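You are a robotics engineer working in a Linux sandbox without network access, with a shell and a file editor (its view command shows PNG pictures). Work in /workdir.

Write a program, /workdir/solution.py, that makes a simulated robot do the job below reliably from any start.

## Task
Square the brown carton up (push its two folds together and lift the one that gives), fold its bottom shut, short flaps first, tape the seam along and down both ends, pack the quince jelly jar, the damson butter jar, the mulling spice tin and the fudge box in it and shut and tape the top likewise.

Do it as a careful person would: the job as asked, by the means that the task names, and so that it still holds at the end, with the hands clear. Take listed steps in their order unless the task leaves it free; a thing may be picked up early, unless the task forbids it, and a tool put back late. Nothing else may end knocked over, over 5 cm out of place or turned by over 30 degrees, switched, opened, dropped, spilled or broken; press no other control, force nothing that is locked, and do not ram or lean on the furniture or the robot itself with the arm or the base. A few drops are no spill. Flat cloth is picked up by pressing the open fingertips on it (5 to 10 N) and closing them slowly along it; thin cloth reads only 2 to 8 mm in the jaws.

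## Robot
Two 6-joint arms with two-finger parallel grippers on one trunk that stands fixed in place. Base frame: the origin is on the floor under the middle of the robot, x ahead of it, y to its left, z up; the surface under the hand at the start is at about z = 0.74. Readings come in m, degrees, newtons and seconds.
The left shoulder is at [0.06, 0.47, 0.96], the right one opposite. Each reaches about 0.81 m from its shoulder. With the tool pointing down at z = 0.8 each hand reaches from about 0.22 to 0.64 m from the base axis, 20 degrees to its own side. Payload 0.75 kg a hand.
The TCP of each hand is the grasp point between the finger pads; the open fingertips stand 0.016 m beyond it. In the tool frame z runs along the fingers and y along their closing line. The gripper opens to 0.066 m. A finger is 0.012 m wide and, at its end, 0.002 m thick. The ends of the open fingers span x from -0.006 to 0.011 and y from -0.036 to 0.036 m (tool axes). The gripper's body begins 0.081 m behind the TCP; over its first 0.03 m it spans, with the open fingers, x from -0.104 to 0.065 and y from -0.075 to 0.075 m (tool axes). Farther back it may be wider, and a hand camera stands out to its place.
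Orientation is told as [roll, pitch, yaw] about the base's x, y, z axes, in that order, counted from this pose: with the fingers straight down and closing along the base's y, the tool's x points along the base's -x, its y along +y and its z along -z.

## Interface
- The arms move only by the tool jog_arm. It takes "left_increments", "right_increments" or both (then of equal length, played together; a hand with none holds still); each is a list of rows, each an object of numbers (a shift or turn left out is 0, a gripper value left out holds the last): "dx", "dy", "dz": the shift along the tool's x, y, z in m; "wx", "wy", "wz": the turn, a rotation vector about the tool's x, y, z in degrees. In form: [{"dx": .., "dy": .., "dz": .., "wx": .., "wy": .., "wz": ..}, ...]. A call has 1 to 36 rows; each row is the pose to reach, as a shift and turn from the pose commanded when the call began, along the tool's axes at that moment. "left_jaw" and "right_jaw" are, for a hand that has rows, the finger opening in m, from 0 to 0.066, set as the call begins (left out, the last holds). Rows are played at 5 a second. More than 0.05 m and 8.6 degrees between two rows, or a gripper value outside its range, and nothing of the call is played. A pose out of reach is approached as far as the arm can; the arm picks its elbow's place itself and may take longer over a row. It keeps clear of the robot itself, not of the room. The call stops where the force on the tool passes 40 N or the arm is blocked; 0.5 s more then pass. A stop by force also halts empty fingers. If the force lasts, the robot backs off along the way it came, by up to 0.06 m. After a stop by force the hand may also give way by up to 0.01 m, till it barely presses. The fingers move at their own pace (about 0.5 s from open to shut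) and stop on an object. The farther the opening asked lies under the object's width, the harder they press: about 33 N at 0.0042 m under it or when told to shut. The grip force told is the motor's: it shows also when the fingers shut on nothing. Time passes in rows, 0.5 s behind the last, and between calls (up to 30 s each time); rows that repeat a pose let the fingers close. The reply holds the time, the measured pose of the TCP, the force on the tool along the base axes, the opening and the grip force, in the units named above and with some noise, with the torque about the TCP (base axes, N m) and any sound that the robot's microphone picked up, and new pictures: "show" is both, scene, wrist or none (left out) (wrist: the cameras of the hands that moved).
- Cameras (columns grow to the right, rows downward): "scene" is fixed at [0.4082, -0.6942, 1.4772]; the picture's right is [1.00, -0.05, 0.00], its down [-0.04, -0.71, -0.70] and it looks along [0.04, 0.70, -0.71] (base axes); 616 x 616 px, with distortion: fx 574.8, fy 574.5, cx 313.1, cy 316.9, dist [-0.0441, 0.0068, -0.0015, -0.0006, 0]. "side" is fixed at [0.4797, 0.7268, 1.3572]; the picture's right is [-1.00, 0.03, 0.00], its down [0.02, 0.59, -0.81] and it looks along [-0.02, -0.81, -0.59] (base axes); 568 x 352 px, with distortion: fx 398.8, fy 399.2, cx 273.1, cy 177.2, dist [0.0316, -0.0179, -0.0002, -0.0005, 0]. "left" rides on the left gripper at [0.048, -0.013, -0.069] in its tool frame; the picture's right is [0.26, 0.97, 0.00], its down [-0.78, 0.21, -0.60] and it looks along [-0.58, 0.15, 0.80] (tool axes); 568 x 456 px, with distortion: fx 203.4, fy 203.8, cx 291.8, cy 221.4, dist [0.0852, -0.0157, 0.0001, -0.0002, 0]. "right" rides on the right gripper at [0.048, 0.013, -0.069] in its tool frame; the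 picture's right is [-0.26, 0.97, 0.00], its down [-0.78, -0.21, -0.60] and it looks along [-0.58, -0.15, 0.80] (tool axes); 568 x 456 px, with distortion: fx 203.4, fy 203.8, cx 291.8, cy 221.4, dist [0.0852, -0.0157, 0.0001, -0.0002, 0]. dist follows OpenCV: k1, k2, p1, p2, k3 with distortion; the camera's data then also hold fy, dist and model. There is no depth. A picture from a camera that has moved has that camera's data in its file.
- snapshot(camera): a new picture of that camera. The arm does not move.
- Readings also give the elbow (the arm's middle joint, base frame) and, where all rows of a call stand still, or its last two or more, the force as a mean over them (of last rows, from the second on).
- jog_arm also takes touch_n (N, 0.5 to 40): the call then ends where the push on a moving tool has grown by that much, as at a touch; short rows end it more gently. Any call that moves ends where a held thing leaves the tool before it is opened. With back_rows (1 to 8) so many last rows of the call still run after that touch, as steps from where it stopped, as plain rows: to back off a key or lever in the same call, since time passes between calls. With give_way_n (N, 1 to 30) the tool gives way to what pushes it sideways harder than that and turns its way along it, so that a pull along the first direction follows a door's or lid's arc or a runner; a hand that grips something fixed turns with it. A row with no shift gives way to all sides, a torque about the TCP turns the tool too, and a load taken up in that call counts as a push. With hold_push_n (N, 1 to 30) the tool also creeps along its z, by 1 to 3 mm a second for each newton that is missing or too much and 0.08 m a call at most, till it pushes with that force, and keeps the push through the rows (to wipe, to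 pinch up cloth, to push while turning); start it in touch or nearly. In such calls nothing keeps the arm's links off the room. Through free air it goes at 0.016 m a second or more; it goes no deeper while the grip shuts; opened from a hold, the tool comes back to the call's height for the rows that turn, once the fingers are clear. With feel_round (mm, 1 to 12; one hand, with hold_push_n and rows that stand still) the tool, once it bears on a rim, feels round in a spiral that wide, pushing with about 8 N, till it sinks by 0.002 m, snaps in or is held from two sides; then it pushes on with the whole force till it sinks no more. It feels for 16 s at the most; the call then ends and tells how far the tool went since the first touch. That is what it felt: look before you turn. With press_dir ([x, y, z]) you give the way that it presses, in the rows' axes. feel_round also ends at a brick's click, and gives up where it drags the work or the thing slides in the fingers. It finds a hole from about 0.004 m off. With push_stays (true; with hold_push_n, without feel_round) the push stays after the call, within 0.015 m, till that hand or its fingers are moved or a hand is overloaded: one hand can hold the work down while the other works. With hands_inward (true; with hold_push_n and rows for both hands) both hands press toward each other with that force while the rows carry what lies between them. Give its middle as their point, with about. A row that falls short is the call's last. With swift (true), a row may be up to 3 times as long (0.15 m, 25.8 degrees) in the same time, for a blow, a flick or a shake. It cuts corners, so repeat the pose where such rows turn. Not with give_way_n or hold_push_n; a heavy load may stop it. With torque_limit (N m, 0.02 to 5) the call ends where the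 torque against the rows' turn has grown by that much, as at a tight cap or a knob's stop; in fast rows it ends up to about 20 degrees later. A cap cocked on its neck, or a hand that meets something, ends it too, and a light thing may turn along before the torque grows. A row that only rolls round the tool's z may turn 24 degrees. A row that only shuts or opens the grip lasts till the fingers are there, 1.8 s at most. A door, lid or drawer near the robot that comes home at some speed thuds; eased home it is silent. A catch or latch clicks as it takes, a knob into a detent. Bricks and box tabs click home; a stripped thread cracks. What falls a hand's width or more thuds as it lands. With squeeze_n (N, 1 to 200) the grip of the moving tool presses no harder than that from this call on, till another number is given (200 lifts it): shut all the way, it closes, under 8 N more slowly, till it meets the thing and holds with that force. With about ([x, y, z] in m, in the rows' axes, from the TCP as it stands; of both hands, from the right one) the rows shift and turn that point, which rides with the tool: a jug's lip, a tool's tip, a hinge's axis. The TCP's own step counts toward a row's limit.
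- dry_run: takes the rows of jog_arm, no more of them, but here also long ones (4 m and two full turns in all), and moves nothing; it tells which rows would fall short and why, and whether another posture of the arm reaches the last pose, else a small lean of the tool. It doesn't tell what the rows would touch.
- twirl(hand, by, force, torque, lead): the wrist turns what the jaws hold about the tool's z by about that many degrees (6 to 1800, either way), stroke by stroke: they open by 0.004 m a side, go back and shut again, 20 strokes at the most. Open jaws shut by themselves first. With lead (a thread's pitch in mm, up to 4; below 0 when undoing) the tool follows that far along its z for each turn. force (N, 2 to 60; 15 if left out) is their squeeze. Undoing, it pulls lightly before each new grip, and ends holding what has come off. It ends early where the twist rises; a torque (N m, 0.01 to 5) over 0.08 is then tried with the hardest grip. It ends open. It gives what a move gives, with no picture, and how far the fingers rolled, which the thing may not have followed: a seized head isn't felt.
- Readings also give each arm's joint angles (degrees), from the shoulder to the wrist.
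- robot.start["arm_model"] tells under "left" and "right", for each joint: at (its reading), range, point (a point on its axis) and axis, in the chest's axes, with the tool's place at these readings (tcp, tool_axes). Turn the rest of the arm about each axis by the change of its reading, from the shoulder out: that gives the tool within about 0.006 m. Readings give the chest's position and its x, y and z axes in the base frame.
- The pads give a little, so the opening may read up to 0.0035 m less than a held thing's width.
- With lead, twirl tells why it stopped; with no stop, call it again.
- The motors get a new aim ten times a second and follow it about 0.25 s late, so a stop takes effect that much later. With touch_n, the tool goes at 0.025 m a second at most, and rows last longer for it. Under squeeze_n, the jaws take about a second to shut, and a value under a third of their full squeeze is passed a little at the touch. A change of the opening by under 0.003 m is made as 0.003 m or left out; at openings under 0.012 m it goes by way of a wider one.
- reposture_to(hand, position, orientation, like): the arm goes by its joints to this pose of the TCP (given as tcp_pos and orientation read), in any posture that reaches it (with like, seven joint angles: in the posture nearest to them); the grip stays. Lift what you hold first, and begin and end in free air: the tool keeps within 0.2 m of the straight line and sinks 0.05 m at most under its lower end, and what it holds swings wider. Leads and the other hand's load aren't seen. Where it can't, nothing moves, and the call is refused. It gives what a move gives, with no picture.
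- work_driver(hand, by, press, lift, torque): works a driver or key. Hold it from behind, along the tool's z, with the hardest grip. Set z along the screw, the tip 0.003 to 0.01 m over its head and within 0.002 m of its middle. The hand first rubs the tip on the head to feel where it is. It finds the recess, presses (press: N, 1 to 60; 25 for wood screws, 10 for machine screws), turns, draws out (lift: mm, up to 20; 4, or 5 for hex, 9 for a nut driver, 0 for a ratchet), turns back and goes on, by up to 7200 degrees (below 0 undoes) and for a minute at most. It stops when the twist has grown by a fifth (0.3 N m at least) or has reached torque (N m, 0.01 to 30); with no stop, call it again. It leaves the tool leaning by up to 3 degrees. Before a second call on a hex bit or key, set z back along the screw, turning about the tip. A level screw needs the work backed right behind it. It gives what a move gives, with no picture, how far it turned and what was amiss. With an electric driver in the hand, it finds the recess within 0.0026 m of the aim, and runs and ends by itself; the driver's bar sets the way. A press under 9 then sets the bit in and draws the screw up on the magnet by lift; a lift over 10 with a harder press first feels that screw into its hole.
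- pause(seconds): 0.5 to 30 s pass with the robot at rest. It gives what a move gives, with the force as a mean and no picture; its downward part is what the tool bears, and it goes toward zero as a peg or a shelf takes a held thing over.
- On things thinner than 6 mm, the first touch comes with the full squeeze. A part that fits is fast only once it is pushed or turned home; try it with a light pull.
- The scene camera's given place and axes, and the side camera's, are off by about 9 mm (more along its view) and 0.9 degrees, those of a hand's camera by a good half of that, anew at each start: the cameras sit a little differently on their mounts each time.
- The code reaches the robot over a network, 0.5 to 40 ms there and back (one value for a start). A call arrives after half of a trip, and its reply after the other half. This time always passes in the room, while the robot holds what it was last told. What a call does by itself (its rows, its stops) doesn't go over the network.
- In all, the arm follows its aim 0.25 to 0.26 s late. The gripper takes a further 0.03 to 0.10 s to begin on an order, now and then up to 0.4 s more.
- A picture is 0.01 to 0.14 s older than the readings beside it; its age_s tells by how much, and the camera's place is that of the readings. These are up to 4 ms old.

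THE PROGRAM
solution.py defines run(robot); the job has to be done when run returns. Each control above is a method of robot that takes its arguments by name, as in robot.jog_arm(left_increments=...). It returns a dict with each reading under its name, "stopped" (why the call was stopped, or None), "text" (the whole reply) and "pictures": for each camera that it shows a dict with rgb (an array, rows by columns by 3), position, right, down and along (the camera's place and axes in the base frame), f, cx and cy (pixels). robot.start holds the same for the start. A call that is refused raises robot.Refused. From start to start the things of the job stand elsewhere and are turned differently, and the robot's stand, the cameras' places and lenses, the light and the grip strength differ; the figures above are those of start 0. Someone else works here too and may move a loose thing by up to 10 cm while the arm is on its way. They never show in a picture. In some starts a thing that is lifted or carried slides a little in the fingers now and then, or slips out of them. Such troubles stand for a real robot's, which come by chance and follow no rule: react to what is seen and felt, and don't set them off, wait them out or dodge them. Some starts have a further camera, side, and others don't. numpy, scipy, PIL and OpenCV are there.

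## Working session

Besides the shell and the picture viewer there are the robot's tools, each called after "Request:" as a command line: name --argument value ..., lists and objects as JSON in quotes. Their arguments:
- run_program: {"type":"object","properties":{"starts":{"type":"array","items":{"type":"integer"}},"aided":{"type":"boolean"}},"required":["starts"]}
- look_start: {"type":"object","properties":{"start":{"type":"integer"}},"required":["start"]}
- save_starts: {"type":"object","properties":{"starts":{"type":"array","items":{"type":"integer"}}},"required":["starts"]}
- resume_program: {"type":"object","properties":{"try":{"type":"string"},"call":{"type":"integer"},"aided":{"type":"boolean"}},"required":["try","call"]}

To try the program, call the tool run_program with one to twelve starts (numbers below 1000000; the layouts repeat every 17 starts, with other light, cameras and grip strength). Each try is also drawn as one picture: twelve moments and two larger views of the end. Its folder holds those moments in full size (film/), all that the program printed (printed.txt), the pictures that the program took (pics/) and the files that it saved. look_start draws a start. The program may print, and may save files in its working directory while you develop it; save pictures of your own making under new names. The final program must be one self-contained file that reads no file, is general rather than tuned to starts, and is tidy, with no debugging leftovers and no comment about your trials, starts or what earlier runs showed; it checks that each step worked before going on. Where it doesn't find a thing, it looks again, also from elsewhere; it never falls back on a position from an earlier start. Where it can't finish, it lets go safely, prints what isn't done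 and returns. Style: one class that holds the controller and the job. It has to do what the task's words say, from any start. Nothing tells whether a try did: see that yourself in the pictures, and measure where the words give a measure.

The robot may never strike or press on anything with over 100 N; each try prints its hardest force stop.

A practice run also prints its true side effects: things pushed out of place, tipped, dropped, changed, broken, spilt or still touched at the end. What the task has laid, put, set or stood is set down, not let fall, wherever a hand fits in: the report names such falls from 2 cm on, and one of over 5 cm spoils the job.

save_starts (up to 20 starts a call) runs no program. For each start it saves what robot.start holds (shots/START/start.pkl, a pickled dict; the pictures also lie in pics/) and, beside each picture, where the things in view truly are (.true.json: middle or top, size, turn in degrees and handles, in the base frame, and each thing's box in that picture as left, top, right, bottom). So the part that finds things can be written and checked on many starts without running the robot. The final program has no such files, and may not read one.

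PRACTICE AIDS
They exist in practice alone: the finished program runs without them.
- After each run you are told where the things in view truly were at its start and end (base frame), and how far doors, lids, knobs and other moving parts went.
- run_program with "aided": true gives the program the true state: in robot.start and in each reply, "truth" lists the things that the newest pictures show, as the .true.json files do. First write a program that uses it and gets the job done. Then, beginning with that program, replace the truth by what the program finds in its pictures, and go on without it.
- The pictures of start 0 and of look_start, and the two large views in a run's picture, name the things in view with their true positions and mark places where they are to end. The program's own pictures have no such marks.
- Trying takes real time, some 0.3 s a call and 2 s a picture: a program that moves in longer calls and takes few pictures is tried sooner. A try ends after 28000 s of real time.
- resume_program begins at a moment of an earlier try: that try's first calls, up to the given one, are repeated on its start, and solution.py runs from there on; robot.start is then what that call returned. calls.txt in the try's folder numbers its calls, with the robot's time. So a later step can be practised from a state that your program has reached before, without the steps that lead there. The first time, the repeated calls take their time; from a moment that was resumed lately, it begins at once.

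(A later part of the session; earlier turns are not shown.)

```bash
cd /workdir/src; cat a_eyes.py; cat c_sight.py
```

```text
def carton_plates(shear, upper, lower):
    """Corners (12, 4, 3) of the walls and flaps in the carton's a, b, h; `upper` and `lower` are flap angles."""
    slant, up = HALF_WIDE * vec(sin(shear), cos(shear), 0), vec(0, 0, 1)
    corners = [vec(HALF_LONG * a, 0, 0) + b * slant for a, b in ((1, -1), (1, 1), (-1, 1), (-1, -1), (1, -1))]
    plates = []
    for side, (first, last) in enumerate(zip(corners, corners[1:])):
        along = (last - first) / np.linalg.norm(last - first)
        inward = vec(-along[1], along[0], 0)
        drop, inset, length = (0.004, 0.006, 0.078) if side in (FAR, NEAR) else (0.0, 0.003, FLAP)
        for hinge, reach, inset in ((drop, (2 * drop - WALL) * up, 0),
                                    (drop, length * (sin(upper[side]) * inward + cos(upper[side]) * up), inset),
                                    (WALL - drop, length * (sin(lower[side]) * inward - cos(lower[side]) * up), inset)):
            p, q = first + inset * along - hinge * up, last - inset * along - hinge * up
            plates.append([p, q, q + reach, p + reach])
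    return np.array(plates)


def unit(vectors):
    return vectors / np.maximum(np.linalg.norm(vectors, axis=-1, keepdims=True), 1e-9)


def project(view, camera, points):
    """Pixels and depths of points for a camera given as (place, axes)."""
    local = (points - camera[0]) @ camera[1]
    return local[..., :2] / np.maximum(local[..., 2:], 0.01) * view['focal'] + view['middle'], local[..., 2]


def hidden(points, eye, plates):
    """Which points lie behind one of the plates."""
    first, second = plates[:, 1] - plates[:, 0], plates[:, 3] - plates[:, 0]
    normal = unit(np.cross(first, second))
    rays = points - eye
    slope = rays @ normal.T
    part = np.sum((plates[:, 0] - eye) * normal, axis=1) / np.where(np.abs(slope) < 1e-9, 1e-9, slope)
    hit = eye + part[..., None] * rays[:, None] - plates[:, 0]
    inside = np.ones(part.shape, bool)
    for edge in (first, second):
        inside &= np.abs(np.sum(hit * edge, axis=2) / np.sum(edge ** 2, axis=1) - 0.5) < 0.5
    return np.any(inside & (part > 0) & ((1 - part) * np.abs(slope) > 0.0019), axis=1)


def prepare(picture):
    """A picture without distortion, with maps of brightness, hue, saturation, card colour and what is not robot."""
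    focal, middle = vec(picture['f'], picture.get('fy', picture['f'])), vec(picture['cx'], picture['cy'])
    lens = np.array([[focal[0], 0, middle[0]], [0, focal[1], middle[1]], [0, 0, 1]])
    rgb = cv2.undistort(np.ascontiguousarray(picture['rgb']), lens, np.array(picture.get('dist', np.zeros(5)), float))
    rgb = cv2.GaussianBlur(rgb.astype(np.float32), (0, 0), 0.7)
    red, green, blue = cv2.split(cv2.GaussianBlur(rgb, (0, 0), 1.0))
    hue, saturation = (green - blue + 2) / np.maximum(red - blue + 4, 1), (red - blue) / (red + 8)
    card = (np.abs(hue - 0.57) < 0.22) & (saturation > 0.27) & (red > 24)
    robot = ((red < 100) & (saturation < 0.3)) | (red < 24)
    robot = cv2.dilate(cv2.morphologyEx(robot.astype(np.uint8), cv2.MORPH_OPEN, np.ones((7, 7))), np.ones((7, 7)))
    shades = np.log(rgb + 14) @ np.float32([[0.33, 1, 1], [0.34, -2, 0], [0.33, 1, -1]])
    left, _, right = np.linalg.svd(np.array([picture['right'], picture['down'], picture['along']], float).T)
    return {'rgb': rgb, 'focal': focal, 'middle': middle, 'camera': (np.array(picture['position'], float), left @ right),
            'maps': np.dstack([shades, card, 1 - robot]).astype(np.float32)}


def outline_places():
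    """Short pieces of a plate's outline, the hinge first: start, end and a point inside, in parts of its sides."""
    ring = np.array([[0, 0], [1, 0], [1, 1], [0, 1], [0, 0]], float)
    return np.array([[p + (q - p) * (k + part) / count + depth * vec(p[1] - q[1], q[0] - p[0])
                      for part, depth in ((0.1, 0), (0.9, 0), (0.5, 0.05))]
                     for p, q, count in zip(ring, ring[1:], (7, 3, 7, 3)) for k in range(count)])


OUTLINE = outline_places()


def edge_pieces(plates, eye=None):
    """The outlines' pieces in space, on the faces that are turned to the eye."""
    spans, corner = plates[:, [1, 3]] - plates[:, :1], plates[:, 0]
    if eye is not None:
        normal = unit(np.cross(spans[:, 0], spans[:, 1]))
        corner = corner + 0.0017 * normal * np.tanh(8 * np.sum(normal * unit(eye - plates.mean(axis=1)), axis=1))[:, None]
    return (corner[:, None, None] + OUTLINE @ spans[:, None]).reshape(-1, 3, 3)


def pieces_in_view(view, camera, pieces, plates, margin):
    """The pieces' pixels and depths, and which of them the camera can see past the plates."""
    pixels, depth = project(view, camera, pieces)
    size = vec(*view['rgb'].shape[1::-1])
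    seen = ((depth.min(axis=1) > 0.04) & np.all(np.abs(pixels[:, 2] - size / 2) < size / 2 + margin, axis=1)
            & (np.linalg.norm(pixels[:, 0] - pixels[:, 1], axis=1) > 3))
    seen[seen] = ~hidden(pieces[seen, :2].mean(axis=1), camera[0], plates)
    return pixels, depth[:, 2], seen


def edge_odds(view, pixels, reach):
    """For each piece and each shift across it, in pixels: how much more likely a card edge is there than by chance."""
    along = pixels[:, 1] - pixels[:, 0]
    across = unit(along[:, ::-1] * vec(-1, 1))
    across *= np.where(np.sum(across * (pixels[:, 2] - pixels[:, 0]), axis=1) < 0, -1, 1)[:, None]
    grid = (pixels[:, None, None, 0] + np.linspace(0, 1, 7)[:, None, None] * along[:, None, None]
            + np.arange(-reach, reach + 1)[:, None] * across[:, None, None]).astype(np.float32)
    flat = grid.reshape(len(grid), -1, 2)
    samples = np.dstack([cv2.remap(view['maps'][..., part], flat, None, cv2.INTER_LINEAR) for part in (slice(3), slice(3, 5))])
    profile = samples.reshape(*grid.shape[:3], 5).mean(axis=1)
    shades, card, known = profile[..., :3], profile[..., 3], np.clip(4 * profile[..., 4] - 3, 0, 1)
    energy = (gaussian_filter1d(shades, 1.0, axis=1, order=1) ** 2 + 1.7 * gaussian_filter1d(shades, 1.0, axis=1, order=2) ** 2)
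    noise = np.median(energy, axis=1, keepdims=True) + vec(0.003, 0.002, 0.003) ** 2
    strength = np.sum(energy / noise, axis=2)
    edge = strength ** 1.5 / (strength ** 1.5 + 25 ** 1.5) * (strength / maximum_filter1d(strength + 1e-6, 7, axis=1)) ** 2
    card = maximum_filter1d(card, 5, axis=1, origin=-2)
    edge *= card * known
    clutter = gaussian_filter1d(edge, 15, axis=1) + 0.04
    return across, known * (0.2 + 0.2 * card + 0.65 * edge / clutter) + 1 - known


def pick(table, shifts):
    middle = table.shape[1] // 2
    return table[np.arange(len(table)), np.clip(np.rint(shifts).astype(int) + middle, 0, 2 * middle)]


def best_shift(gain, odds, rng, draws=2500):
    """Searches for the standard normal z under which the pieces, shifted by gain @ z, lie best on edges."""
    _, sizes, ways = np.linalg.svd(gain, full_matrices=False)
    sizes, ways = sizes[:14] / np.sqrt(len(gain)), ways[:14]
    gain, trials = gain @ ways.T, rng.normal(size=(3 * draws, len(ways)))
    trials[0] = 0
    for blur in np.geomspace(np.clip(sizes[0] / 3.5, 1.6, 7), 1.6, 5):
        table = np.log(gaussian_filter1d(odds, blur, axis=1)).astype(np.float32)
        scores = 0.5 * np.sqrt(blur / 1.6) * pick(table, trials @ gain.T).sum(axis=1) - 0.5 * np.sum(trials ** 2, axis=1)
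        order = np.argsort(-scores)[:40]
        best = trials[order]
        trials = best[rng.integers(len(best), size=draws)]
        trials += rng.normal(size=trials.shape) * np.minimum(0.5, 0.6 * blur / (sizes + 1e-9)) * rng.random((draws, 1))
        trials[:len(best)] = best
    return best[0] @ ways


def nearest_edges(odds, shifts, blur):
    """Where the edges nearest to the shifted pieces lie, and how sure each is."""
    offsets = np.arange(odds.shape[1]) - odds.shape[1] // 2
    kernel = np.exp(-0.5 * ((offsets - shifts[:, None]) / blur) ** 2) / (2.5 * blur)
    weights = kernel * np.maximum(odds - 1, 0)
    mass = weights.sum(axis=1) + 1e-9
    return weights @ offsets / mass, mass / (mass + 0.7)


def find_corner(bright, pixels):
    """The pixel near pixels[0] where a dark wedge, with sides toward the other two pixels, ends; and its contrast."""
    grid = np.mgrid[-14:15, -14:15].T
    near = np.linalg.norm(grid, axis=2) < 14.5
    inside = np.all(grid @ np.linalg.inv(pixels[1:] - pixels[0]) >= 0, axis=2)
    rim = near & ~inside & (cv2.dilate(np.uint8(inside), np.ones((11, 11))) > 0)
    score = cv2.filter2D(np.clip(bright, 50, 130), -1, rim / rim.sum() - (inside & near) / (inside & near).sum())
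    column, row = pixels[0].astype(int) - 40
    _, contrast, _, place = cv2.minMaxLoc(score[row:row + 81, column:column + 81])
    return vec(column, row) + place, contrast


def first_doubt():
    """The covariance of the state before anything is seen; the joints' errors partly cancel at the fingers."""
    ties = np.eye(6)
    for first, second, tie in ((0, 3, -0.8), (1, 2, -0.55), (2, 4, -0.45)):
        ties[first, second] = ties[second, first] = tie
    joints = vec(1.1, 0.55, 0.65, 3.0, 1.5, 2.0)
    doubt = np.zeros((STATE_SIZE, STATE_SIZE))
    for name in CAMERAS:
        hand = name in HANDS
        doubt[MOUNT[name], MOUNT[name]] = np.diag(np.repeat((0.0045, 0.4) if hand else (0.007, 0.6), 3) ** 2)
        doubt[JOINTS[name], JOINTS[name]] = hand * ties * np.outer(joints, joints)
    return doubt


def plan_view(view, camera, middle, reach, cell):
    """The picture as seen from straight above, for things at the height of `middle`; rows run along y."""
    steps = np.arange(-round(reach / cell), round(reach / cell) + 1) * cell
    pixels, depth = project(view, camera, middle + np.dstack([*np.meshgrid(steps, steps), np.zeros((len(steps),) * 2)]))
    pixels = np.where(depth[..., None] > 0.03, pixels, -9).astype(np.float32)
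    return cv2.remap(view['rgb'], pixels, None, cv2.INTER_LINEAR), cv2.remap(view['maps'][..., 4], pixels, None, cv2.INTER_LINEAR)


def tints(rgb):
    """How much each pixel is of each of the things' colours, from 0 to 1."""
    red, green, blue = np.moveaxis(rgb, -1, 0)
    hue, saturation = (green - blue + 2) / np.maximum(red - blue + 4, 1), (red - blue) / (red + 8)

    def above(value, least, span):
        return np.clip((value - least) / span, 0, 1)

    white = above(rgb.min(axis=-1), 205, 25)
    return {'red': above(0.4, hue, 0.12) * above(saturation, 0.15, 0.15) * above(red, 50, 30),
            'gold': np.maximum(above(hue, 0.64, 0.08) * above(1.25, hue, 0.2) * above(saturation, 0.15, 0.12), 0.7 * white),
            'steel': np.maximum(above(0.38, saturation, 0.1) * above(red - green, -6, 10) * above(red, 50, 30), white),
            'blue': above(blue - red, 15, 25) * above(blue - green, 5, 20), None: 0 * red}


def edge_field(image, floor):
    """The edges' directions as doubled angles, of length 1 where they are much stronger than the floor."""
    down, right = (np.atleast_3d(slope) for slope in np.gradient(image, axis=(0, 1)))
    power = np.sum(right ** 2 + down ** 2, axis=2, keepdims=True) + floor ** 2
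    return np.dstack([np.sum(right ** 2 - down ** 2, axis=2), np.sum(2 * right * down, axis=2)]) / power


def disc(radius, u=0.0, v=0.0):
    return np.array([(u + radius * cos(angle), v + radius * sin(angle)) for angle in range(0, 360, 10)])


def oblong(first, last, half_width, v=0.0):
    return np.array([(first, v - half_width), (last, v - half_width), (last, v + half_width), (first, v + half_width)])


def template(outline, size, cell):
    """Weights for the colour inside an outline against that round it, and for edges along it."""
    mask = cv2.fillPoly(np.zeros((2 * size + 1,) * 2, np.uint8), [np.int32(16 * (outline / cell + size))], 255, cv2.LINE_AA, 4) / 255
    rim = cv2.dilate(mask, np.ones((2 * round(0.006 / cell) + 1,) * 2)) - mask
    edges = edge_field(cv2.GaussianBlur(mask, (0, 0), 0.8), 0.3)
    return np.dstack([mask / mask.sum() - 0.7 * rim / rim.sum(), 1.5 * edges / np.linalg.norm(edges, axis=2).sum()]).astype(np.float32)


# The things from above: height, outline and colour of their tops
SHAPES = {'fudge box': [(BOARD + 0.036, oblong(-0.0255, 0.0255, 0.0385), 'blue')],
          'spice tin': [(BOARD + 0.05, disc(0.0255), 'steel')],
          'quince jar': [(BOARD + 0.072, disc(0.0222), 'gold')],
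          'damson jar': [(BOARD + 0.072, disc(0.0222), 'red')],
          'tape gun': [(TABLE + 0.056, disc(0.036, 0.0345, 0.009), 'red'), (TABLE + 0.054, disc(0.053, 0.0345, 0.009), None),
                       (TABLE + 0.043, oblong(-0.142, -0.018, 0.011, -0.0165), 'red')]}

    # ---------------------------------------------------------------- seeing

    def init_sight(self):
        self.cameras = [name for name in CAMERAS if name in self.robot.start['pictures']]
        self.state, self.doubt = np.zeros(STATE_SIZE), first_doubt()
        self.rng = np.random.default_rng(0)
        self.centre, self.turn, self.skew, self.rim, self.flaps = None, 0.0, 3.3 - 90, None, np.zeros(4)
        self.goods, self.gun = {}, None

    def view_of(self, name, picture):
        view = {**prepare(picture), 'name': name}
        if name in HANDS:
            view.update(joints=self.read_joints(name), tool=self.read_pose(name))
        return view

    def shoot(self, *names):
        return [self.view_of(name, self.call('snapshot', camera=name)['pictures'][name]) for name in names if name in self.cameras]

    def camera(self, view, state=None):
        """Where a view's camera truly is."""
        name, state = view['name'], self.state if state is None else state
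        error, (place, axes) = state[MOUNT[name]] + state[WOBBLE[name]], view['camera']
        camera = place + axes @ error[:3], axes @ from_rotvec(error[3:])
        return corrected(name, view['joints'], state[JOINTS[name]], camera) if name in HANDS else camera

    def believe(self, state, doubt):
        """Takes over a new estimate; the hands' goals stay where the hands are."""
        for hand in HANDS:
            change = state[JOINTS[hand]] - self.state[JOINTS[hand]]
            self.goal[hand] = corrected(hand, self.joints[hand], change, self.goal[hand])
            self.joints[hand] = self.joints[hand] + change
        self.state, self.doubt = state, doubt

    def calibrate_mount(self, views):
        """Finds how a hand's camera sits from the tips of its open fingers, which stay dark in all its views."""
        view, bright = views[0], np.max([view['rgb'].max(axis=2) for view in views], axis=0)
        part, (point, axes) = MOUNT[view['name']], view['tool']
        tips = point + (np.array([[0.0096, 0.0332, -0.001], [0.0096, 0.047, -0.031], [-0.004, 0.0322, -0.001]])
                        * np.array([[[1, 1, 1]], [[1, -1, 1]]])) @ axes.T

        def pixels(error):
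            place, axes = view['camera']
            return project(view, (place + axes @ error[:3], axes @ from_rotvec(error[3:])), tips)[0]

        corners, contrasts = zip(*[find_corner(bright, finger) for finger in pixels(np.zeros(6))])
        error, prior = np.zeros(6), self.doubt[part, part]
        for _ in range(3):
            miss = (corners - pixels(error)[:, 0]).ravel()
            gain = np.array([(pixels(error + nudge) - pixels(error))[:, 0].ravel() / 1e-4 for nudge in 1e-4 * np.eye(6)]).T
            weight = prior @ gain.T @ np.linalg.inv(gain @ prior @ gain.T + 0.8 ** 2 * np.eye(4))
            error = weight @ (miss + gain @ error)
        if min(contrasts) > 50 and np.abs(miss).max() < 2.2:
            self.state[part], self.doubt[part, part] = error, prior - weight @ gain @ prior

    def plates(self, state):
        """The carton's walls and flaps in the base frame."""
        shear, axes = state[SHEAR], rot_z(state[TURN]) @ rot_x(state[TIP_A]) @ rot_y(state[TIP_B])
        if self.rim is None:
            plates = carton_plates(shear, np.zeros(4), np.zeros(4)) + vec(HALF_WIDE * sin(shear), HALF_WIDE * cos(shear), WALL / 2)
            return vec(state[X], state[Y], TABLE + 0.002 + state[LIFT]) + plates[..., [2, 0, 1]] @ axes.T
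        plates = carton_plates(shear, state[FLAPS], np.full(4, 90.0 if self.rim == RIM_UPRIGHT else 0.0))
        if self.rim == RIM_UPRIGHT:
            plates[2::3, :, 2] += 0.04  # a false floor, as the goods hide the inside that high
        return vec(state[X], state[Y], self.rim + state[LIFT]) + plates @ axes.T

    def telling_pieces(self, state):
        """Which edge pieces show in pictures: not the floor's, and not those of a shut seam."""
        telling = np.ones((4, 3, len(OUTLINE)), bool)
        telling[:, 2] = self.rim != RIM_UPRIGHT
        telling[state[FLAPS] > 80, 1, 10:17] = False
        return telling.ravel()

    def measure(self, views, state, root, wide):
        """The carton's visible edge pieces: their shifts per standard deviation, edge odds, noise and views."""
        plates, nudges = self.plates(state), np.sqrt(np.sum(root ** 2, axis=1)) * 0.01 + 1e-9
        middles = edge_pieces(plates)[:, :2].mean(axis=1)
        moved = {k: edge_pieces(self.plates(state + nudges * (np.arange(STATE_SIZE) == k)))[:, :2].mean(axis=1) for k in range(11)}
        found = []
        for view in views:
            camera, name = self.camera(view, state), view['name']
            pixels, depth, seen = pieces_in_view(view, camera, edge_pieces(plates, camera[0]), plates, 50 if wide else 0)
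            seen &= self.telling_pieces(state)
            if seen.sum() < 4:
                continue
            here, shifts = project(view, camera, middles[seen])[0], np.zeros((STATE_SIZE, seen.sum(), 2))
            for k, points in moved.items():
                shifts[k] = (project(view, camera, points[seen])[0] - here) / nudges[k]
            for k in [*np.r_[MOUNT[name]], *(np.r_[JOINTS[name]] if name in HANDS else ())]:
                nudged = self.camera(view, state + nudges * (np.arange(STATE_SIZE) == k))
                shifts[k] = (project(view, nudged, middles[seen])[0] - here) / nudges[k]
            shifts[WOBBLE[name]] = shifts[MOUNT[name]]
            found.append((view, pixels[seen], np.einsum('kmc,kz->mcz', shifts, root), depth[seen]))
        if not found:
            return None
        spread = max(np.median(np.linalg.norm(shifts, axis=(1, 2))) for _, _, shifts, _ in found)
        parts = []
        for view, pixels, shifts, depth in found:
            across, odds = edge_odds(view, pixels, int(np.clip(2.5 * spread, 24, 90)) if wide else 24)
            parts.append((np.einsum('mc,mcz->mz', across, shifts), odds, 1.6 * np.hypot(1.2, 0.0015 * view['focal'][0] / depth),
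                          np.full(len(depth), CAMERAS.index(view['name']))))
        return [np.concatenate(column) for column in zip(*parts)]

    def scan_flaps(self, views, state, spread):
        """The angle at which each upper flap's outline fits best."""
        angles, plates, found = np.arange(-75, 121, 3.0), self.plates(state), []
        trials = np.array([self.plates(np.r_[state[:7], np.full(4, angle), state[11:]])[1::3] for angle in angles])
        for side in range(4):
            near = np.abs(angles - self.flaps[side]) < 4 * spread[side] + 3
            scores = -((angles[near] - self.flaps[side]) / spread[side]) ** 2
            for view in views:
                camera = self.camera(view, state)
                pieces = edge_pieces(trials[near, side], camera[0])
                pixels, _, seen = pieces_in_view(view, camera, pieces, np.delete(plates, 1 + 3 * side, axis=0), 0)
                piece = np.arange(len(seen)) % len(OUTLINE)
                seen &= piece >= 7
                if seen.any():
                    odds = gaussian_filter1d(edge_odds(view, pixels[seen], 14)[1], 2.2, axis=1)[:, 14]
                    taped = (np.repeat(angles[near], len(OUTLINE)) > 80) & (piece >= 10) & (piece < 17)
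                    odds = np.where(taped[seen], np.maximum(odds, 1.3), odds)
                    scores += 0.7 * np.bincount(np.flatnonzero(seen) // len(OUTLINE), np.log(odds), len(scores))
            found.append(angles[near][np.argmax(scores)])
        return np.array(found)

    def fit_carton(self, views, state, doubt, flap_spread=None):
        """Fits the carton's edges in the views: the new state and covariance, and how well each camera agrees."""
        values, ways = np.linalg.eigh(doubt)
        root = (ways * np.sqrt(np.maximum(values, 0)))[:, values > 1e-12]
        z = np.zeros(root.shape[1])
        for width in (1, 0.35, 0, 0):
            if width == 0 and flap_spread is not None:
                now = state + root @ z
                state, flap_spread = np.r_[state[:7], state[FLAPS] + self.scan_flaps(views, now, flap_spread) - now[FLAPS], state[11:]], None
            measured = self.measure(views, state + root @ z, root, width == 1)
            if measured is None:
                return state, doubt, np.zeros(len(CAMERAS))
            gain, odds, noise, cameras = measured
            step = width * best_shift(width * gain, odds, self.rng) if width else 0 * z
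            for blur in (2.5, 2.0, 1.6):
                targets, sure = nearest_edges(odds, gain @ step, blur)
                weighted = gain.T * sure / noise ** 2
                information = np.eye(len(z)) + weighted @ gain
                step = np.linalg.solve(information, weighted @ targets - z)
            z = z + step
        agreement = np.log(pick(gaussian_filter1d(odds, 1.6, axis=1), gain @ step))
        return state + root @ z, root @ np.linalg.solve(information, root.T), np.bincount(cameras, agreement, len(CAMERAS))

    def expectation(self, spread, still=False):
        """The state and covariance before a look; spread is that of the carton's place, turn, shear and flaps."""
        state, doubt = self.state.copy(), self.doubt.copy()
        state[:11] = *self.centre, self.turn, self.skew, 0, 0, 0, *self.flaps
        fresh = np.zeros(STATE_SIZE)
        fresh[:11] = spread[0], spread[0], spread[1], spread[2], 0.0012, 0.5, 0.5, *np.minimum(spread[3], 14) * np.ones(4)
        for name in CAMERAS:
            state[WOBBLE[name]], fresh[WOBBLE[name]] = 0, np.repeat((0.001, 0.3) if name in HANDS else (0.0006, 0.04), 3)
        kept = (fresh == 0) | (still & (np.arange(STATE_SIZE) < 4))
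        return state, doubt * np.outer(kept, kept) + np.diag(fresh ** 2)

    def fit_one_by_one(self, views, state, doubt, flap_spread):
        """Fits the fixed cameras' views first and then each hand's, leaving out those that do not agree."""
        total = np.zeros(len(CAMERAS))
        for group in [[view for view in views if view['name'] not in HANDS]] + [[view] for view in views if view['name'] in HANDS]:
            *fitted, agreement = self.fit_carton(group, state, doubt, flap_spread)
            total += agreement
            if agreement.sum() > 18:
                state, doubt = fitted
        return state, doubt, total

    def see_carton(self, spread=(0.012, 5, 2.5, 12), still=False, views=None):
        """Finds the carton near where it is expected, and learns the cameras' and the arms' errors from it."""
        views, fits = views or self.shoot(*CAMERAS), []
        flap_spread = None if self.rim is None else spread[3] * np.ones(4)
        for fit, widen in ((self.fit_carton, 1), (self.fit_one_by_one, 1), (self.fit_carton, 2.5), (self.fit_one_by_one, 2.5)):
            fits.append(fit(views, *self.expectation([widen * part for part in spread], still and widen == 1), flap_spread))
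            state, doubt, agreement = max(fits, key=lambda fitted: fitted[2].sum())
            self.dbg = agreement, len(fits)
            if agreement.sum() > 70 and (len(fits) > 1 or self.arms_known(views)) and agreement.min() > -8:
                break
        if agreement.sum() < 35:
            return False
        self.believe(state, doubt)
        self.centre, self.turn, self.skew, self.flaps = state[:2].copy(), state[TURN], state[SHEAR], state[FLAPS].copy()
        return True

    def arms_known(self, views):
        return all(np.trace(self.doubt[JOINTS[view['name']], JOINTS[view['name']]]) < 3 for view in views)

    def locate(self, views, name, near, reach, yaws, cell, avoid=()):
        """The place and yaw within reach of `near` at which a thing's top fits the views best, and its score."""
        size = int(max(np.linalg.norm(outline, axis=1).max() for _, outline, _ in SHAPES[name]) / cell + 0.008 / cell)
        half, fields = round(reach / cell), []
        for height, _, colour in SHAPES[name]:
            total, weight = 0, 0.05
            for view in views:
                rgb, known = plan_view(view, self.camera(view), vec(*near, height), (half + size) * cell, cell)
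                edges = edge_field(np.log(cv2.GaussianBlur(rgb, (0, 0), 0.8) + 14), 0.04 * cell / 0.001)
                total, weight = total + np.dstack([tints(rgb)[colour], edges]) * known[..., None], weight + known[..., None]
            fields.append(np.float32(total / weight))
        scores = np.array([np.mean([cv2.matchTemplate(field, template(outline @ rot_z(yaw)[:2, :2].T, size, cell), cv2.TM_CCORR)
                                    for field, (_, outline, _) in zip(fields, SHAPES[name])], axis=0) for yaw in yaws])
        places = near + cell * np.mgrid[-half:half + 1, -half:half + 1].T
        for other in avoid:
            scores[:, np.linalg.norm(places - other, axis=2) < 0.04] = 0
        best = np.unravel_index(np.argmax(scores), scores.shape)
        return places[best[1:]], yaws[best[0]], scores[best]
```

```bash
cd /workdir/src; cat w_dev.py; cat fake2.py; cat ../dev/things.py; cat ../dev/replay.py
```

```text
# ======================================================================== development wrapper
import glob, os, pickle, time, traceback


def rpy_of(axes):
    return Rotation.from_matrix(axes @ TOOL_DOWN).as_euler('xyz', degrees=True)


def true_standing(T):
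    c = T['brown carton']; A = (c['yaw'] + 90) % 180 - 90; P = {'front': np.array(c['centre'][:2])}
    for k in ('left', 'right', 'back'):
        for n, f in ((k + ' wall', 'centre'), (k + ' bottom flap', 'pivot'), (k + ' top flap', 'pivot')):
            if n in T: P[k] = np.array(T[n][f][:2]); break
    if 'back' in P: m = (P['front'] + P['back']) / 2
    elif 'left' in P and 'right' in P: m = (P['left'] + P['right']) / 2
    else: m = np.array(T['inside']['top'][:2])
    d = rot_z(-A)[:2, :2] @ (P['front'] - m); skew = np.degrees(np.arctan(d[0] / d[1]))
    flaps = {}
    for n, t in T.items():
        if 'flap' in n and t['pivot'][2] > c['centre'][2]:
            d = rot_z(-A)[:2, :2] @ (np.array(t['pivot'][:2]) - m)
            flaps[(FAR if d[0] > 0 else NEAR) if n.split()[0] in ('left', 'right') else (LEFT if d[1] > 0 else RIGHT)] = t['now']
    return m, A, skew, flaps


def true_opening(T):
    return T['left wall']['now'] if 'left wall' in T else T['right wall']['now'] if 'right wall' in T else 180 - T['back wall']['now'] if 'back wall' in T else np.nan


def true_roller(T, centre, turn, rim):
    t = T.get('red tape gun')
    if not t or 'handles' not in t: return None
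    M = rot_z(turn); d = M.T @ (vec(*t['handles'][0]) - vec(*t['centre'])); c = M.T @ (vec(*t['centre']) - vec(*centre, rim))
    lam = np.degrees(np.arctan2(-d[0], d[2]) - np.arctan2(.0165, .093)); side = t['tilt'] - 90
    z = -.1415 * cos(lam) - .05 * sin(lam)
    return c + vec(.1415 * sin(lam) - .05 * cos(lam), -z * sin(side), z * cos(side)), lam, side


TRUE_NAME = {'fudge box': 'fudge box', 'spice tin': 'mulling spice tin', 'quince jar': 'quince jelly jar', 'damson jar': 'damson butter jar'}


class Logged(CartonPacker):
    KEEP = ('robot', 'out', 'log', 'reading', 'began', 'looks', 'T')

    def __init__(self, robot):
        self.n = 0; self.out = open('out.txt', 'w'); self.log = []; self.looks = []; self.began = time.time(); self.T = {}; self.first = 0
        self.note_truth(robot.start)
        super().__init__(robot)
        if robot.start['time'] > 0:
            key = self.key(robot.start)
            best = (1e9,)
            for f in sorted(glob.glob('/workdir/runs/*/states.pkl'))[::-1]:
                for k, v in pickle.load(open(f, 'rb')).items():
                    d = np.abs(np.subtract(k, key)); d = max(d[0] * 0.002, d[1:].max())
                    if d < best[0]: best = (d, f, v)
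            if best[0] > 0.006: raise SystemExit('no state for ' + str(key))
            self.__dict__.update(best[2]); self.say('resumed', best[:2], self.first)

    @staticmethod
    def key(r): return (round(r['time'], 1), *r['left_tcp_pos'], *r['right_tcp_pos'])

    def say(self, *a): print(*a, file=self.out, flush=True)

    def note_truth(self, reply):
        if 'truth' in reply: self.T = {t['name'].replace('brown carton ', ''): t for t in reply['truth']}

    def truth_text(self):
        T, o = self.T, ''
        if 'brown carton' in T:
            c = T['brown carton']
            if 60 < c['tilt'] < 120:
                try:
                    m, A, sk, fl = true_standing(T)
                    o += f"S({m[0]*1000:.0f},{m[1]*1000:.0f},{c['centre'][2]*1000:.0f}) A{A:.0f} t{c['tilt']} sk{sk:.0f} " + ' '.join('FLNR'[k] + f'{v:.0f}' for k, v in sorted(fl.items()))
                except Exception: o += 'S?'
            else: o += f"C({c['centre'][0]*1000:.0f},{c['centre'][1]*1000:.0f},{c['centre'][2]*1000:.0f}) y{c['yaw']:.0f} t{c['tilt']} th{true_opening(T):.0f}"
        return o

    def call(self, control, **arguments):
        reply = super().call(control, **arguments); self.n += 1; self.note_truth(reply)
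        self.log.append(dict(n=self.n, control=control, L={k: v for k, v in reply.items() if k != 'pictures'}))
        if control == 'jog_arm': self.pending = [h for h in HANDS if h + '_increments' in arguments]
        return reply

    def move(self, *a, **k):
        import sys
        f = sys._getframe(1)
        while f.f_code.co_name in ('move', 'grip', 'feel', 'take', 'release', 'after_stop', 'carry', 'drag'): f = f.f_back
        n = len(self.sounds)
        try: super().move(*a, **k)
        finally:
            L = self.reading; s = f"[{self.n}] {f.f_code.co_name}:{f.f_lineno} t={L['time']} {self.truth_text()}"
            for h in HANDS:
                if k.get(h) is not None: s += f" |{h[0]} e={np.round(self.lag(h)*1000).astype(int)} F={np.round(L[h+'_wrist_force']).astype(int)} w={L[h+'_grip_width']*1000:.0f}"
            if self.sounds[n:]: s += ' HEARD ' + ','.join(self.sounds[n:])
            if L.get('stopped'): s += ' STOP ' + L['stopped'][:90]
            self.say(s + self.extra())
            self.log[-1]['goal'] = dict(self.goal); self.log[-1]['at'] = (f.f_code.co_name, f.f_lineno)

    def extra(self):
        s = ''
        if getattr(self, 'gun_error', None) is not None and self.T.get('red tape gun', {}).get('tilt', 0) > 65:
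            r = true_roller(self.T, self.centre, self.turn, self.rim)
            if r: s += f" roller{np.round(r[0]*1000).astype(int)} l{r[1]:.0f} s{r[2]}"
        elif self.T.get('red tape gun', {}).get('tilt', 0) > 1: t = self.T['red tape gun']; s += f" G{t['centre']} y{t['yaw']} t{t['tilt']}"
        for k, n in TRUE_NAME.items():
            t = self.T.get(n)
            if t and (t['foot_top_z'][0] > .7495 or t['tilt'] > 1): s += f" {k[:3]}{np.round(np.array(t['centre'])*1000).astype(int)}t{t['tilt']}"
        return s

    def work(self):
        S = {}; steps = self.steps()
        try:
            for i in range(self.first, min(len(steps), LAST + 1)):
                self.first = i
                if self.n:
                    S[self.key(self.reading)] = pickle.loads(pickle.dumps({k: v for k, v in self.__dict__.items() if k not in self.KEEP}))
                    pickle.dump(S, open('states.pkl', 'wb'))
                self.say(f'=== {i} {steps[i][0]} call={self.n} t={self.reading["time"]} W={time.time()-self.began:.0f}')
                steps[i][1]()
            self.say('=== END', self.reading['time'])
        except Exception:
            self.say('=== FAILED', traceback.format_exc()[-900:])
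            if 'Fake' in str(self.robot): raise
            for c in self.robot.start['pictures']: self.call('snapshot', camera=c)
        finally:
            pickle.dump(self.log, open('log.pkl', 'wb')); pickle.dump(self.looks, open('looks.pkl', 'wb'))


class Aided(Logged):
    """Perception by the true state; takes the pictures for later work on the eyes."""

    def shoot(self, tag, *cams):
        import sys
        f = sys._getframe(2); T = {}; pics = {}
        for c in cams:
            if c == 'side' and not self.has_side: continue
            r = self.call('snapshot', camera=c); T.update(self.T)
            p = r['pictures'][c]; pics[c] = {k: v for k, v in p.items() if k != 'rgb'}
            if 'rgb' in p: pics[c]['sum'] = int(p['rgb'].sum())
        self.T = T
        self.looks.append(dict(tag=tag, at=(f.f_code.co_name, f.f_lineno), step=self.first, n=self.n, T=T, pics=pics, L={k: v for k, v in self.reading.items() if k not in ('pictures', 'truth')},
                               goal=dict(self.goal), sense=dict(self.sense), belief={k: pickle.loads(pickle.dumps(getattr(self, k, None))) for k in ('centre', 'turn', 'rim', 'opening', 'flaps', 'skew', 'goods', 'gun')}))
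        return T

    def init_sight(self):
        super().init_sight(); self.has_side = 'side' in self.robot.start['pictures']; self.packed = set()

    def find_flat_carton(self): self.see_lying_carton()

    def see_lying_carton(self, close=False):
        T = self.shoot('lying', 'left', 'right', 'side', 'scene'); c = T['brown carton']
        self.centre, self.turn, self.opening = np.array(c['centre'][:2]), c['yaw'] + 90, true_opening(T)

    def see_standing_carton(self, close=False):
        T = self.shoot('standing', 'left', 'right', 'side', 'scene')
        self.centre, self.turn, self.skew, flaps = true_standing(T)
        for k, v in flaps.items(): self.flaps[k] = v
        self.say('   see', self.truth_text(), self.inside_text())

    def inside_text(self):
        s = ''
        for k, n in TRUE_NAME.items():
            t = self.T.get(n)
            if t:
                d = rot_z(-self.turn) @ (vec(*t['centre']) - vec(*self.centre, FLOOR))
                if abs(d[0]) < .12 and abs(d[1]) < .08: s += f" {k[:3]}{np.round(d*1000).astype(int)}t{t['tilt']}"
        return s

    def find_goods(self):
        T = self.shoot('goods', 'left', 'scene')
        for k, n in TRUE_NAME.items():
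            if n in T and (k in self.goods or self.first == 0): self.goods[k] = (np.array(T[n]['centre'][:2]), T[n]['yaw'])

    def find_gun(self):
        T = self.shoot('gun', 'right', 'scene')
        if 'red tape gun' in T: t = T['red tape gun']; self.gun = (np.array(t['centre']), t['yaw']); self.say('   gun', t['centre'], t['yaw'], t['tilt'])

    def see_roller(self, a, h, tilt, pressed=False):
        T = self.shoot('roller', 'left', 'right', 'side', 'scene'); r = true_roller(T, self.centre, self.turn, self.rim)
        if r is None or 'Fake' in str(self.robot): return
        off, dl, ds = self.gun_error
        if pressed: self.gun_error = off + vec(0, r[0][1], 0), dl, ds + r[2]
        else:
            (p, R), (g, G) = self.pose('right'), self.goal['right']
            slack = rot_z(-self.turn) @ (p + R @ G.T @ (self.at(a, 0, h) - g) - self.at(a, 0, h))
            self.gun_error = off + r[0] - vec(a, 0, h) - slack, dl + r[1] - tilt, ds + r[2]
        self.say('   gun_error', np.round(self.gun_error[0] * 1000), np.round(self.gun_error[1:]))

    def see_tape(self): self.shoot('tape', 'left', 'right', 'side', 'scene')


LAST = 99


def run(robot):
    Aided(robot).work()
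"offline reach and clearance check of solution.py with an ideal robot"
import sys,os,json,pickle,importlib.util,numpy as np
sys.path.insert(0,'/workdir/dev'); import geo
from scipy.spatial import cKDTree
sp=importlib.util.spec_from_file_location('sol','/workdir/solution.py'); S=importlib.util.module_from_spec(sp); sp.loader.exec_module(S)
from scipy.spatial.transform import Rotation as Rot
np.set_printoptions(precision=3,suppress=True,linewidth=200)
GUN={0:(.543,-.572,-13),1:(.472,-.578,21),4:(.427,-.459,17)}
try: GUN.update({int(k):v for k,v in json.load(open('/workdir/src/guns.json')).items()})
except FileNotFoundError: pass
class Fake:
    def __init__(s,k):
        s.start=pickle.load(open(f'/workdir/shots/{k}/start.pkl','rb'))
    def snapshot(s,camera): return {'pictures':{camera:{}}}
class Job(getattr(S,"Exp",S.Aided)):
    def setup(s,k):
        s.k=k; s.warn={}; T={}
        for c in ('scene','side','left','right'):
            try:
                for t in json.load(open(f'/workdir/shots/{k}/pics/000_{c}.true.json'))['things']: T[t['name']]=t
            except FileNotFoundError: pass
        s.T0=T; s.w={h:.066 for h in S.HANDS}; s.t=0; s.cx=T['brown carton']['centre'][0]; s.opened=False
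    def flag(s,what,v):
        f=sys._getframe(1)
        while f.f_code.co_name in ('move','carry','drag','grip','feel','commands','flag','plan','<dictcomp>'): f=f.f_back
        key=(s.first,f.f_code.co_name,f.f_lineno,what); s.warn[key]=min(s.warn.get(key,1e9),round(v))
    def pose(s,h):
        if not hasattr(s,'goal'): return s.read_pose(h)
        return (s.goal[h][0]+[0,.012,0],s.goal[h][1]) if h=='right' and s.first==1 and s.goal[h][0][2]>.8 else s.goal[h]
    def lag(s,h): return np.array([0,0,-.01*(s.first in (5,16) and (S.rot_z(-s.turn)@(s.goal[h][0]-s.at(0,0,0)))[0]<-.16)])
    def read_joints(s,h): return s.joints[h] if hasattr(s,'joints') else super().read_joints(h)
    def width(s,h): return {2:.003,3:.003,8:.003,14:.003,4:.022,15:.022}.get(s.first,.052)
    def feel(s,steps,tries):
        n=1
        s.move(**{h:(s.goal[h][0]+(2 if s.first==1 else 4)*d,s.goal[h][1]) for h,d in steps.items()}); s.t+=2.5; return True
    def squeeze(s,lag): s.t+=3; return -.01
    def call(s,control,**a):
        s.n+=1; s.log.append({})
        if control=='jog_arm':
            for h in S.HANDS:
                if h+'_jaw' in a: s.w[h]=a[h+'_jaw']
                if h+'_increments' in a:
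                    r=np.array([[0]*6]+[list(x.values()) for x in a[h+'_increments']]); n=len(r)-1
                    assert np.linalg.norm(np.diff(r[:,:3],axis=0),axis=1).max()<.05,'row too long '+str(np.linalg.norm(np.diff(r[:,:3],axis=0),axis=1))+str(s.joints[h])
                    R=Rot.from_rotvec(r[:,3:],degrees=True); assert np.degrees((R[:-1].inv()*R[1:]).magnitude()).max()<8.6,'row turns too far'
            s.t+=n*.2+.55
        if control=='reposture_to': s.t+=2.5
        s.reading['time']=round(s.t,1); return {}
    def reach(s,h,pose,near):
        q=S.inverse(h,pose,near)
        if q is None:
            import lib0
            raise RuntimeError(f'{h} {pose[0]} z{pose[1][:,2]} q={lib0.ik(h,pose[0]-.016*pose[1][:,2],pose[1],near)}')
        return q
    def commands(s,h,path):
        r=super().commands(h,path); Q=np.array([s.joints[h]]+[c[1] for c in r]); s.cur=getattr(s,'cur',{}); s.cur[h]=path
        if s.first:
            m=np.abs(np.diff(Q,axis=0)).max()
            if m>15: s.flag(h+' fast joint',-m)
        m=np.minimum(Q-S.JOINT_RANGE[:,0],S.JOINT_RANGE[:,1]-Q)
        if m.min()<6: s.flag(h+f' limit q{m.min(0).argmin()+1}',m.min())
        if Q[:,2].min()<24: s.flag(h+' stretched',Q[:,2].min())
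        if np.abs(Q[:,4]).min()<12: s.flag(h+' wrist straight',np.abs(Q[:,4]).min())
        G=geo.hand(s.w[h])-[0,0,.016]; body=G[G[:,2]<-.05]
        for p,R in path:
            P=p+body@R.T
            d=P[:,2].min()-.74
            if d<.015: s.flag(h+' table',d*1000)
            d=np.hypot(np.maximum(P[:,0]-.18,0),np.maximum(P[:,2]-.833,0)).min()
            if d<.02: s.flag(h+' platform',d*1000)
            m=(np.abs(P[:,1]-s.T0['brown carton']['centre'][1]-.05)<.28)&(P[:,2]<1.05)
            d=((s.cx+.17-P[m,0])*.906+(P[m,2]-.74)*.42).min() if m.any() else 1
            if d<.02: s.flag(h+' leaflet',d*1000)
            P=p+G@R.T
            if s.gun is not None and s.first not in (4,5,6,15,16,17):
                U=(P-s.gun[0])@S.rot_z(s.gun[1])
                d=min(np.linalg.norm(np.maximum(np.abs(U-c)-e,0),axis=1).min() for c,e in (([-.085,-.0165,-.005],[.07,.02,.02]),([.065,0,0],[.088,.062,.029])))
                if d<.015: s.flag(h+' gun',d*1000)
            for n,(c,y) in s.goods.items():
                if s.first>=9 and n==list(S.GOODS)[s.first-9 if s.first<13 else 0]: continue
                d=np.hypot(np.maximum(np.linalg.norm(P[:,:2]-c,axis=1)-(.036 if n[0]=='f' else .027),0),np.maximum(P[:,2]-.748-S.GOODS[n][1],0)).min()
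                if d<.012: s.flag(h+' '+n,d*1000)
        return r
    def move(s,*a,**k):
        s.cur={}; old=dict(s.goal); S.CartonPacker.move(s,*a,**k)
        n=max(len(v) for v in s.cur.values()); P={h:s.cur.get(h,[old[h]]*n) for h in S.HANDS}
        for i in range(n):
            C=[P[h][i][0]+(geo.hand(s.w[h])-[0,0,.016])@P[h][i][1].T for h in S.HANDS]
            d=cKDTree(C[0]).query(C[1])[0].min()
            if d<.03: s.flag('hands',d*1000)
    def see_lying_carton(s,close=False):
        who=sys._getframe(1).f_code.co_name
        if s.first==0: s.centre,s.turn=np.array(s.T0['brown carton']['centre'][:2]),0
        if who=='centre_carton': s.centre=s.centre+sys._getframe(1).f_locals['way'][:2]
        if who=='square_up': s.opened=True
        s.opening=48 if s.opened else 2
    def see_standing_carton(s,close=False):
        if s.first==7: s.flaps[:]=0
        if s.first==9: s.flaps[1]=-52
        if s.first==14 and sys._getframe(1).f_code.co_name=='shut_flaps': s.flaps[:]=0
        if s.first in (3,14) and sys._getframe(1).f_code.co_name=='hold_seam': s.flaps[1]=30
    def find_goods(s):
        if s.first==0: s.goods={k:(np.array(s.T0[n]['centre'][:2]),s.T0[n]['yaw']) for k,n in S.TRUE_NAME.items()}
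    def find_gun(s):
        c=s.T0['brown carton']['centre']; g=GUN.get(s.k,(c[0]+.06,max(c[1]-.43,-.62),5)); s.gun=(np.array([g[0],g[1],.769]),g[2])
    def see_roller(s,*a,**k): pass
    def see_tape(s):
        if s.first==5: s.centre=s.at(float(os.environ.get('DA',.035)),0,0)[:2]
    def shoot(s,*a): return {}
os.makedirs('/tmp/fk',exist_ok=True); os.chdir('/tmp/fk'); W={}
for k in map(int,sys.argv[1:] or range(17)):
    j=Job(Fake(k)); j.setup(k)
    try: j.work(); print(k,'ok',round(j.t),end='; ')
    except Exception as e:
        import traceback; tb=[f for f in traceback.extract_tb(e.__traceback__) if f.name not in ('move','commands','reach','work','swinging_path','<module>','call')]
        print(k,'FAIL step',j.first,e,[(f.name,f.lineno) for f in tb])
    for key,v in j.warn.items(): W.setdefault(key,[]).append((k,v))
print()
for key in sorted(W):
    v=W[key]; print(*key,':',' '.join(f'{a}:{b}' for a,b in v) if len(v)<6 else f'{len(v)} layouts, worst {min(v,key=lambda x:x[1])}')
from replay import *
ST=pickle.load(open('/workdir/dev/states.pkl','rb'))
TN={'fudge box': 'fudge box', 'spice tin': 'mulling spice tin', 'quince jar': 'quince jelly jar', 'damson jar': 'damson butter jar'}
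seen=set(); E={}
for l in ALL:
    if l['tag'] not in('goods','gun') or (l['run'],l['i']) not in ST: continue
    key=(l['start'],l['at'],l['step'],l['tag'])
    if key in seen: continue
    seen.add(key); j=make(l['start']); j.state=ST[l['run'],l['i']]; V=views_of(j,l); H=[v for v in V if v['name'] in HANDS]; t=time.time(); o=''; bad=False
    if l['tag']=='gun':
        T=l['T'].get('red tape gun')
        if not T: continue
        p,y,s=j.locate(V,'tape gun',vec(.45,-.56),.2,np.arange(-60,61,6.),.003); p2,y2,s2=j.locate(H,'tape gun',p,.012,y+np.arange(-6,6.1,1.5),.001)
        e=rot_z(-T['yaw'])[:2,:2]@(p2-T['centre'][:2])*1000; o=f"{(p-T['centre'][:2])*1000} {y-T['yaw']} {s:.2f} | {e} {y2-T['yaw']} {s2:.2f}"; bad=np.abs(e).max()>6 or abs(y2-T['yaw'])>3; E.setdefault(('gun',l['at'][0]),[]).append([*e,y2-T['yaw'],s,s2])
    else:
        found=[]
        for n in ('fudge box','damson jar','quince jar','spice tin'):
            T=l['T'].get(TN[n])
            if not T or (l['step'] and list(GOODS).index(n)<l['step']-9): continue
            f=n[0]=='f'; p,y,s=j.locate(V,n,vec(.45,.25) if l['step']==0 else np.array(T['centre'][:2])+.02,.26 if l['step']==0 else .12,np.arange(0,180,10.) if f else [0],.002,found); found.append(p)
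            p2,y2,s2=j.locate(H,n,p,.01,y+np.arange(-9,9.1,1.5) if f else [0],.0008); e=(p2-T['centre'][:2])*1000; dy=f*((y2-T['yaw']+90)%180-90)
            if l['step']==0 or list(GOODS).index(n)==l['step']-9:
                E.setdefault((n,l['at'][0]),[]).append([*e,dy,s,s2])
                if np.abs(e).max()>7 or abs(dy)>4 or np.abs(p-T['centre'][:2]).max()>.01: bad=True; o+=f" {n[:3]} {(p-T['centre'][:2])*1000} {s:.2f} {e} {dy:.0f} {s2:.2f} |"
    if bad: print(l['run'],l['i'],l['at'][0],o,round(time.time()-t,1))
np.set_printoptions(precision=2)
for k,v in E.items(): v=np.array(v); print(k,len(v),'med',np.median(v,0),'sd',v.std(0)[:3],'min score',v.min(0)[3:])
import os; os.environ['OMP_NUM_THREADS']=os.environ['OPENBLAS_NUM_THREADS']='1'
from ey import *
import time
cv2.setNumThreads(1); np.set_printoptions(precision=1,suppress=True,linewidth=220)
exec(open('/workdir/src/b_motion.py').read()+open('/workdir/src/c_sight.py').read())
STATES={}
class Robot: pass
def make(start):
    r=Robot(); r.start=pickle.load(open(f'/workdir/shots/{start}/start.pkl','rb')); return CartonPacker(r)
def views_of(j,l,skip=()):
    j.reading=l['L']; return [j.view_of(c,picture(l['files'][c])) for c in CAMERAS if c in l['files'] and c not in skip]
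def replay(run,skip=(),show=()):
    LS=[l for l in ALL if l['run']==run]; j=make(LS[0]['start']); out=[]; ims=[]
    first=[j.view_of(c,j.robot.start['pictures'][c]) for c in j.cameras if c not in skip]
    for l in LS:
        STATES[run,l['i']]=j.state.copy(); STATES[run,l['i']][np.r_[tuple(WOBBLE.values())]]=0
        if l['tag'] not in('lying','standing','tape') or not l['S']: continue
        S=l['S']; V=views_of(j,l,skip); t=time.time(); b=l['belief']; at=l['at'][0]
        if at=='find_flat_carton':
            for h in HANDS: j.calibrate_mount([v for v in first+V if v['name']==h])
            j.centre=S['centre']+j.rng.normal(size=2)*.02; j.see_carton((.025,3,.5,1),views=first); ok=j.see_carton((.0005,.1,.1,1),still=True,views=V)
        elif S['kind']=='lying':
            if at=='square_up': j.skew=(65 if S['opening']>30 else 4)-90
            j.centre=S['centre']+j.rng.normal(size=2)*.012
            ok=j.see_carton((.015,5,8 if at=='square_up' else 2,1),views=V)
        else:
            j.rim=RIM_UPSIDE_DOWN if S['kind']=='down' else RIM_UPRIGHT; j.centre,j.turn=b['centre'],b['turn']; j.skew=S['skew']+j.rng.normal()*2
            j.flaps=np.array([S['flaps'].get(k,92) for k in range(4)])+j.rng.normal(size=4)*10
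            ok=j.see_carton((.012,5,2.5,15),views=V)
        e=np.r_[(j.centre-S['centre'])*1000,j.turn-S['turn'],j.skew-(S['skew'] if 'skew' in S else S['opening']-90)]
        fe=[j.flaps[k]-S['flaps'].get(k,j.flaps[k]) for k in range(4)] if 'flaps' in S else [0]*4
        out.append((run,l['i'],at,ok,e,np.array(fe),j.dbg,time.time()-t,np.linalg.norm(b['centre']-S['centre'])*1000 if b['centre'] is not None else 0))
        if l['i'] in show: ims+=[(draw(v,j.camera(v),j.plates(j.state)),f"{l['i']} {v['name']}") for v in V]
    if ims: sheet(ims,len(V),480)
    return out,[j.state[JOINTS[h]] for h in HANDS]
def line(o): return f"{o[0]} {o[1]:2} {o[2][:12]:12} {'' if o[3] else 'LOST'} e{o[4]} fl{o[5].round().astype(int)} ag{o[6][0].round().astype(int)} n{o[6][1]} {o[7]:.1f}s off{o[8]:.0f}"
if __name__=='__main__':
    out,q=replay(sys.argv[1],sys.argv[2].split(',') if len(sys.argv)>2 else (),[int(x) for x in sys.argv[3:]])
    for o in out: print(line(o))
    print(q)
```

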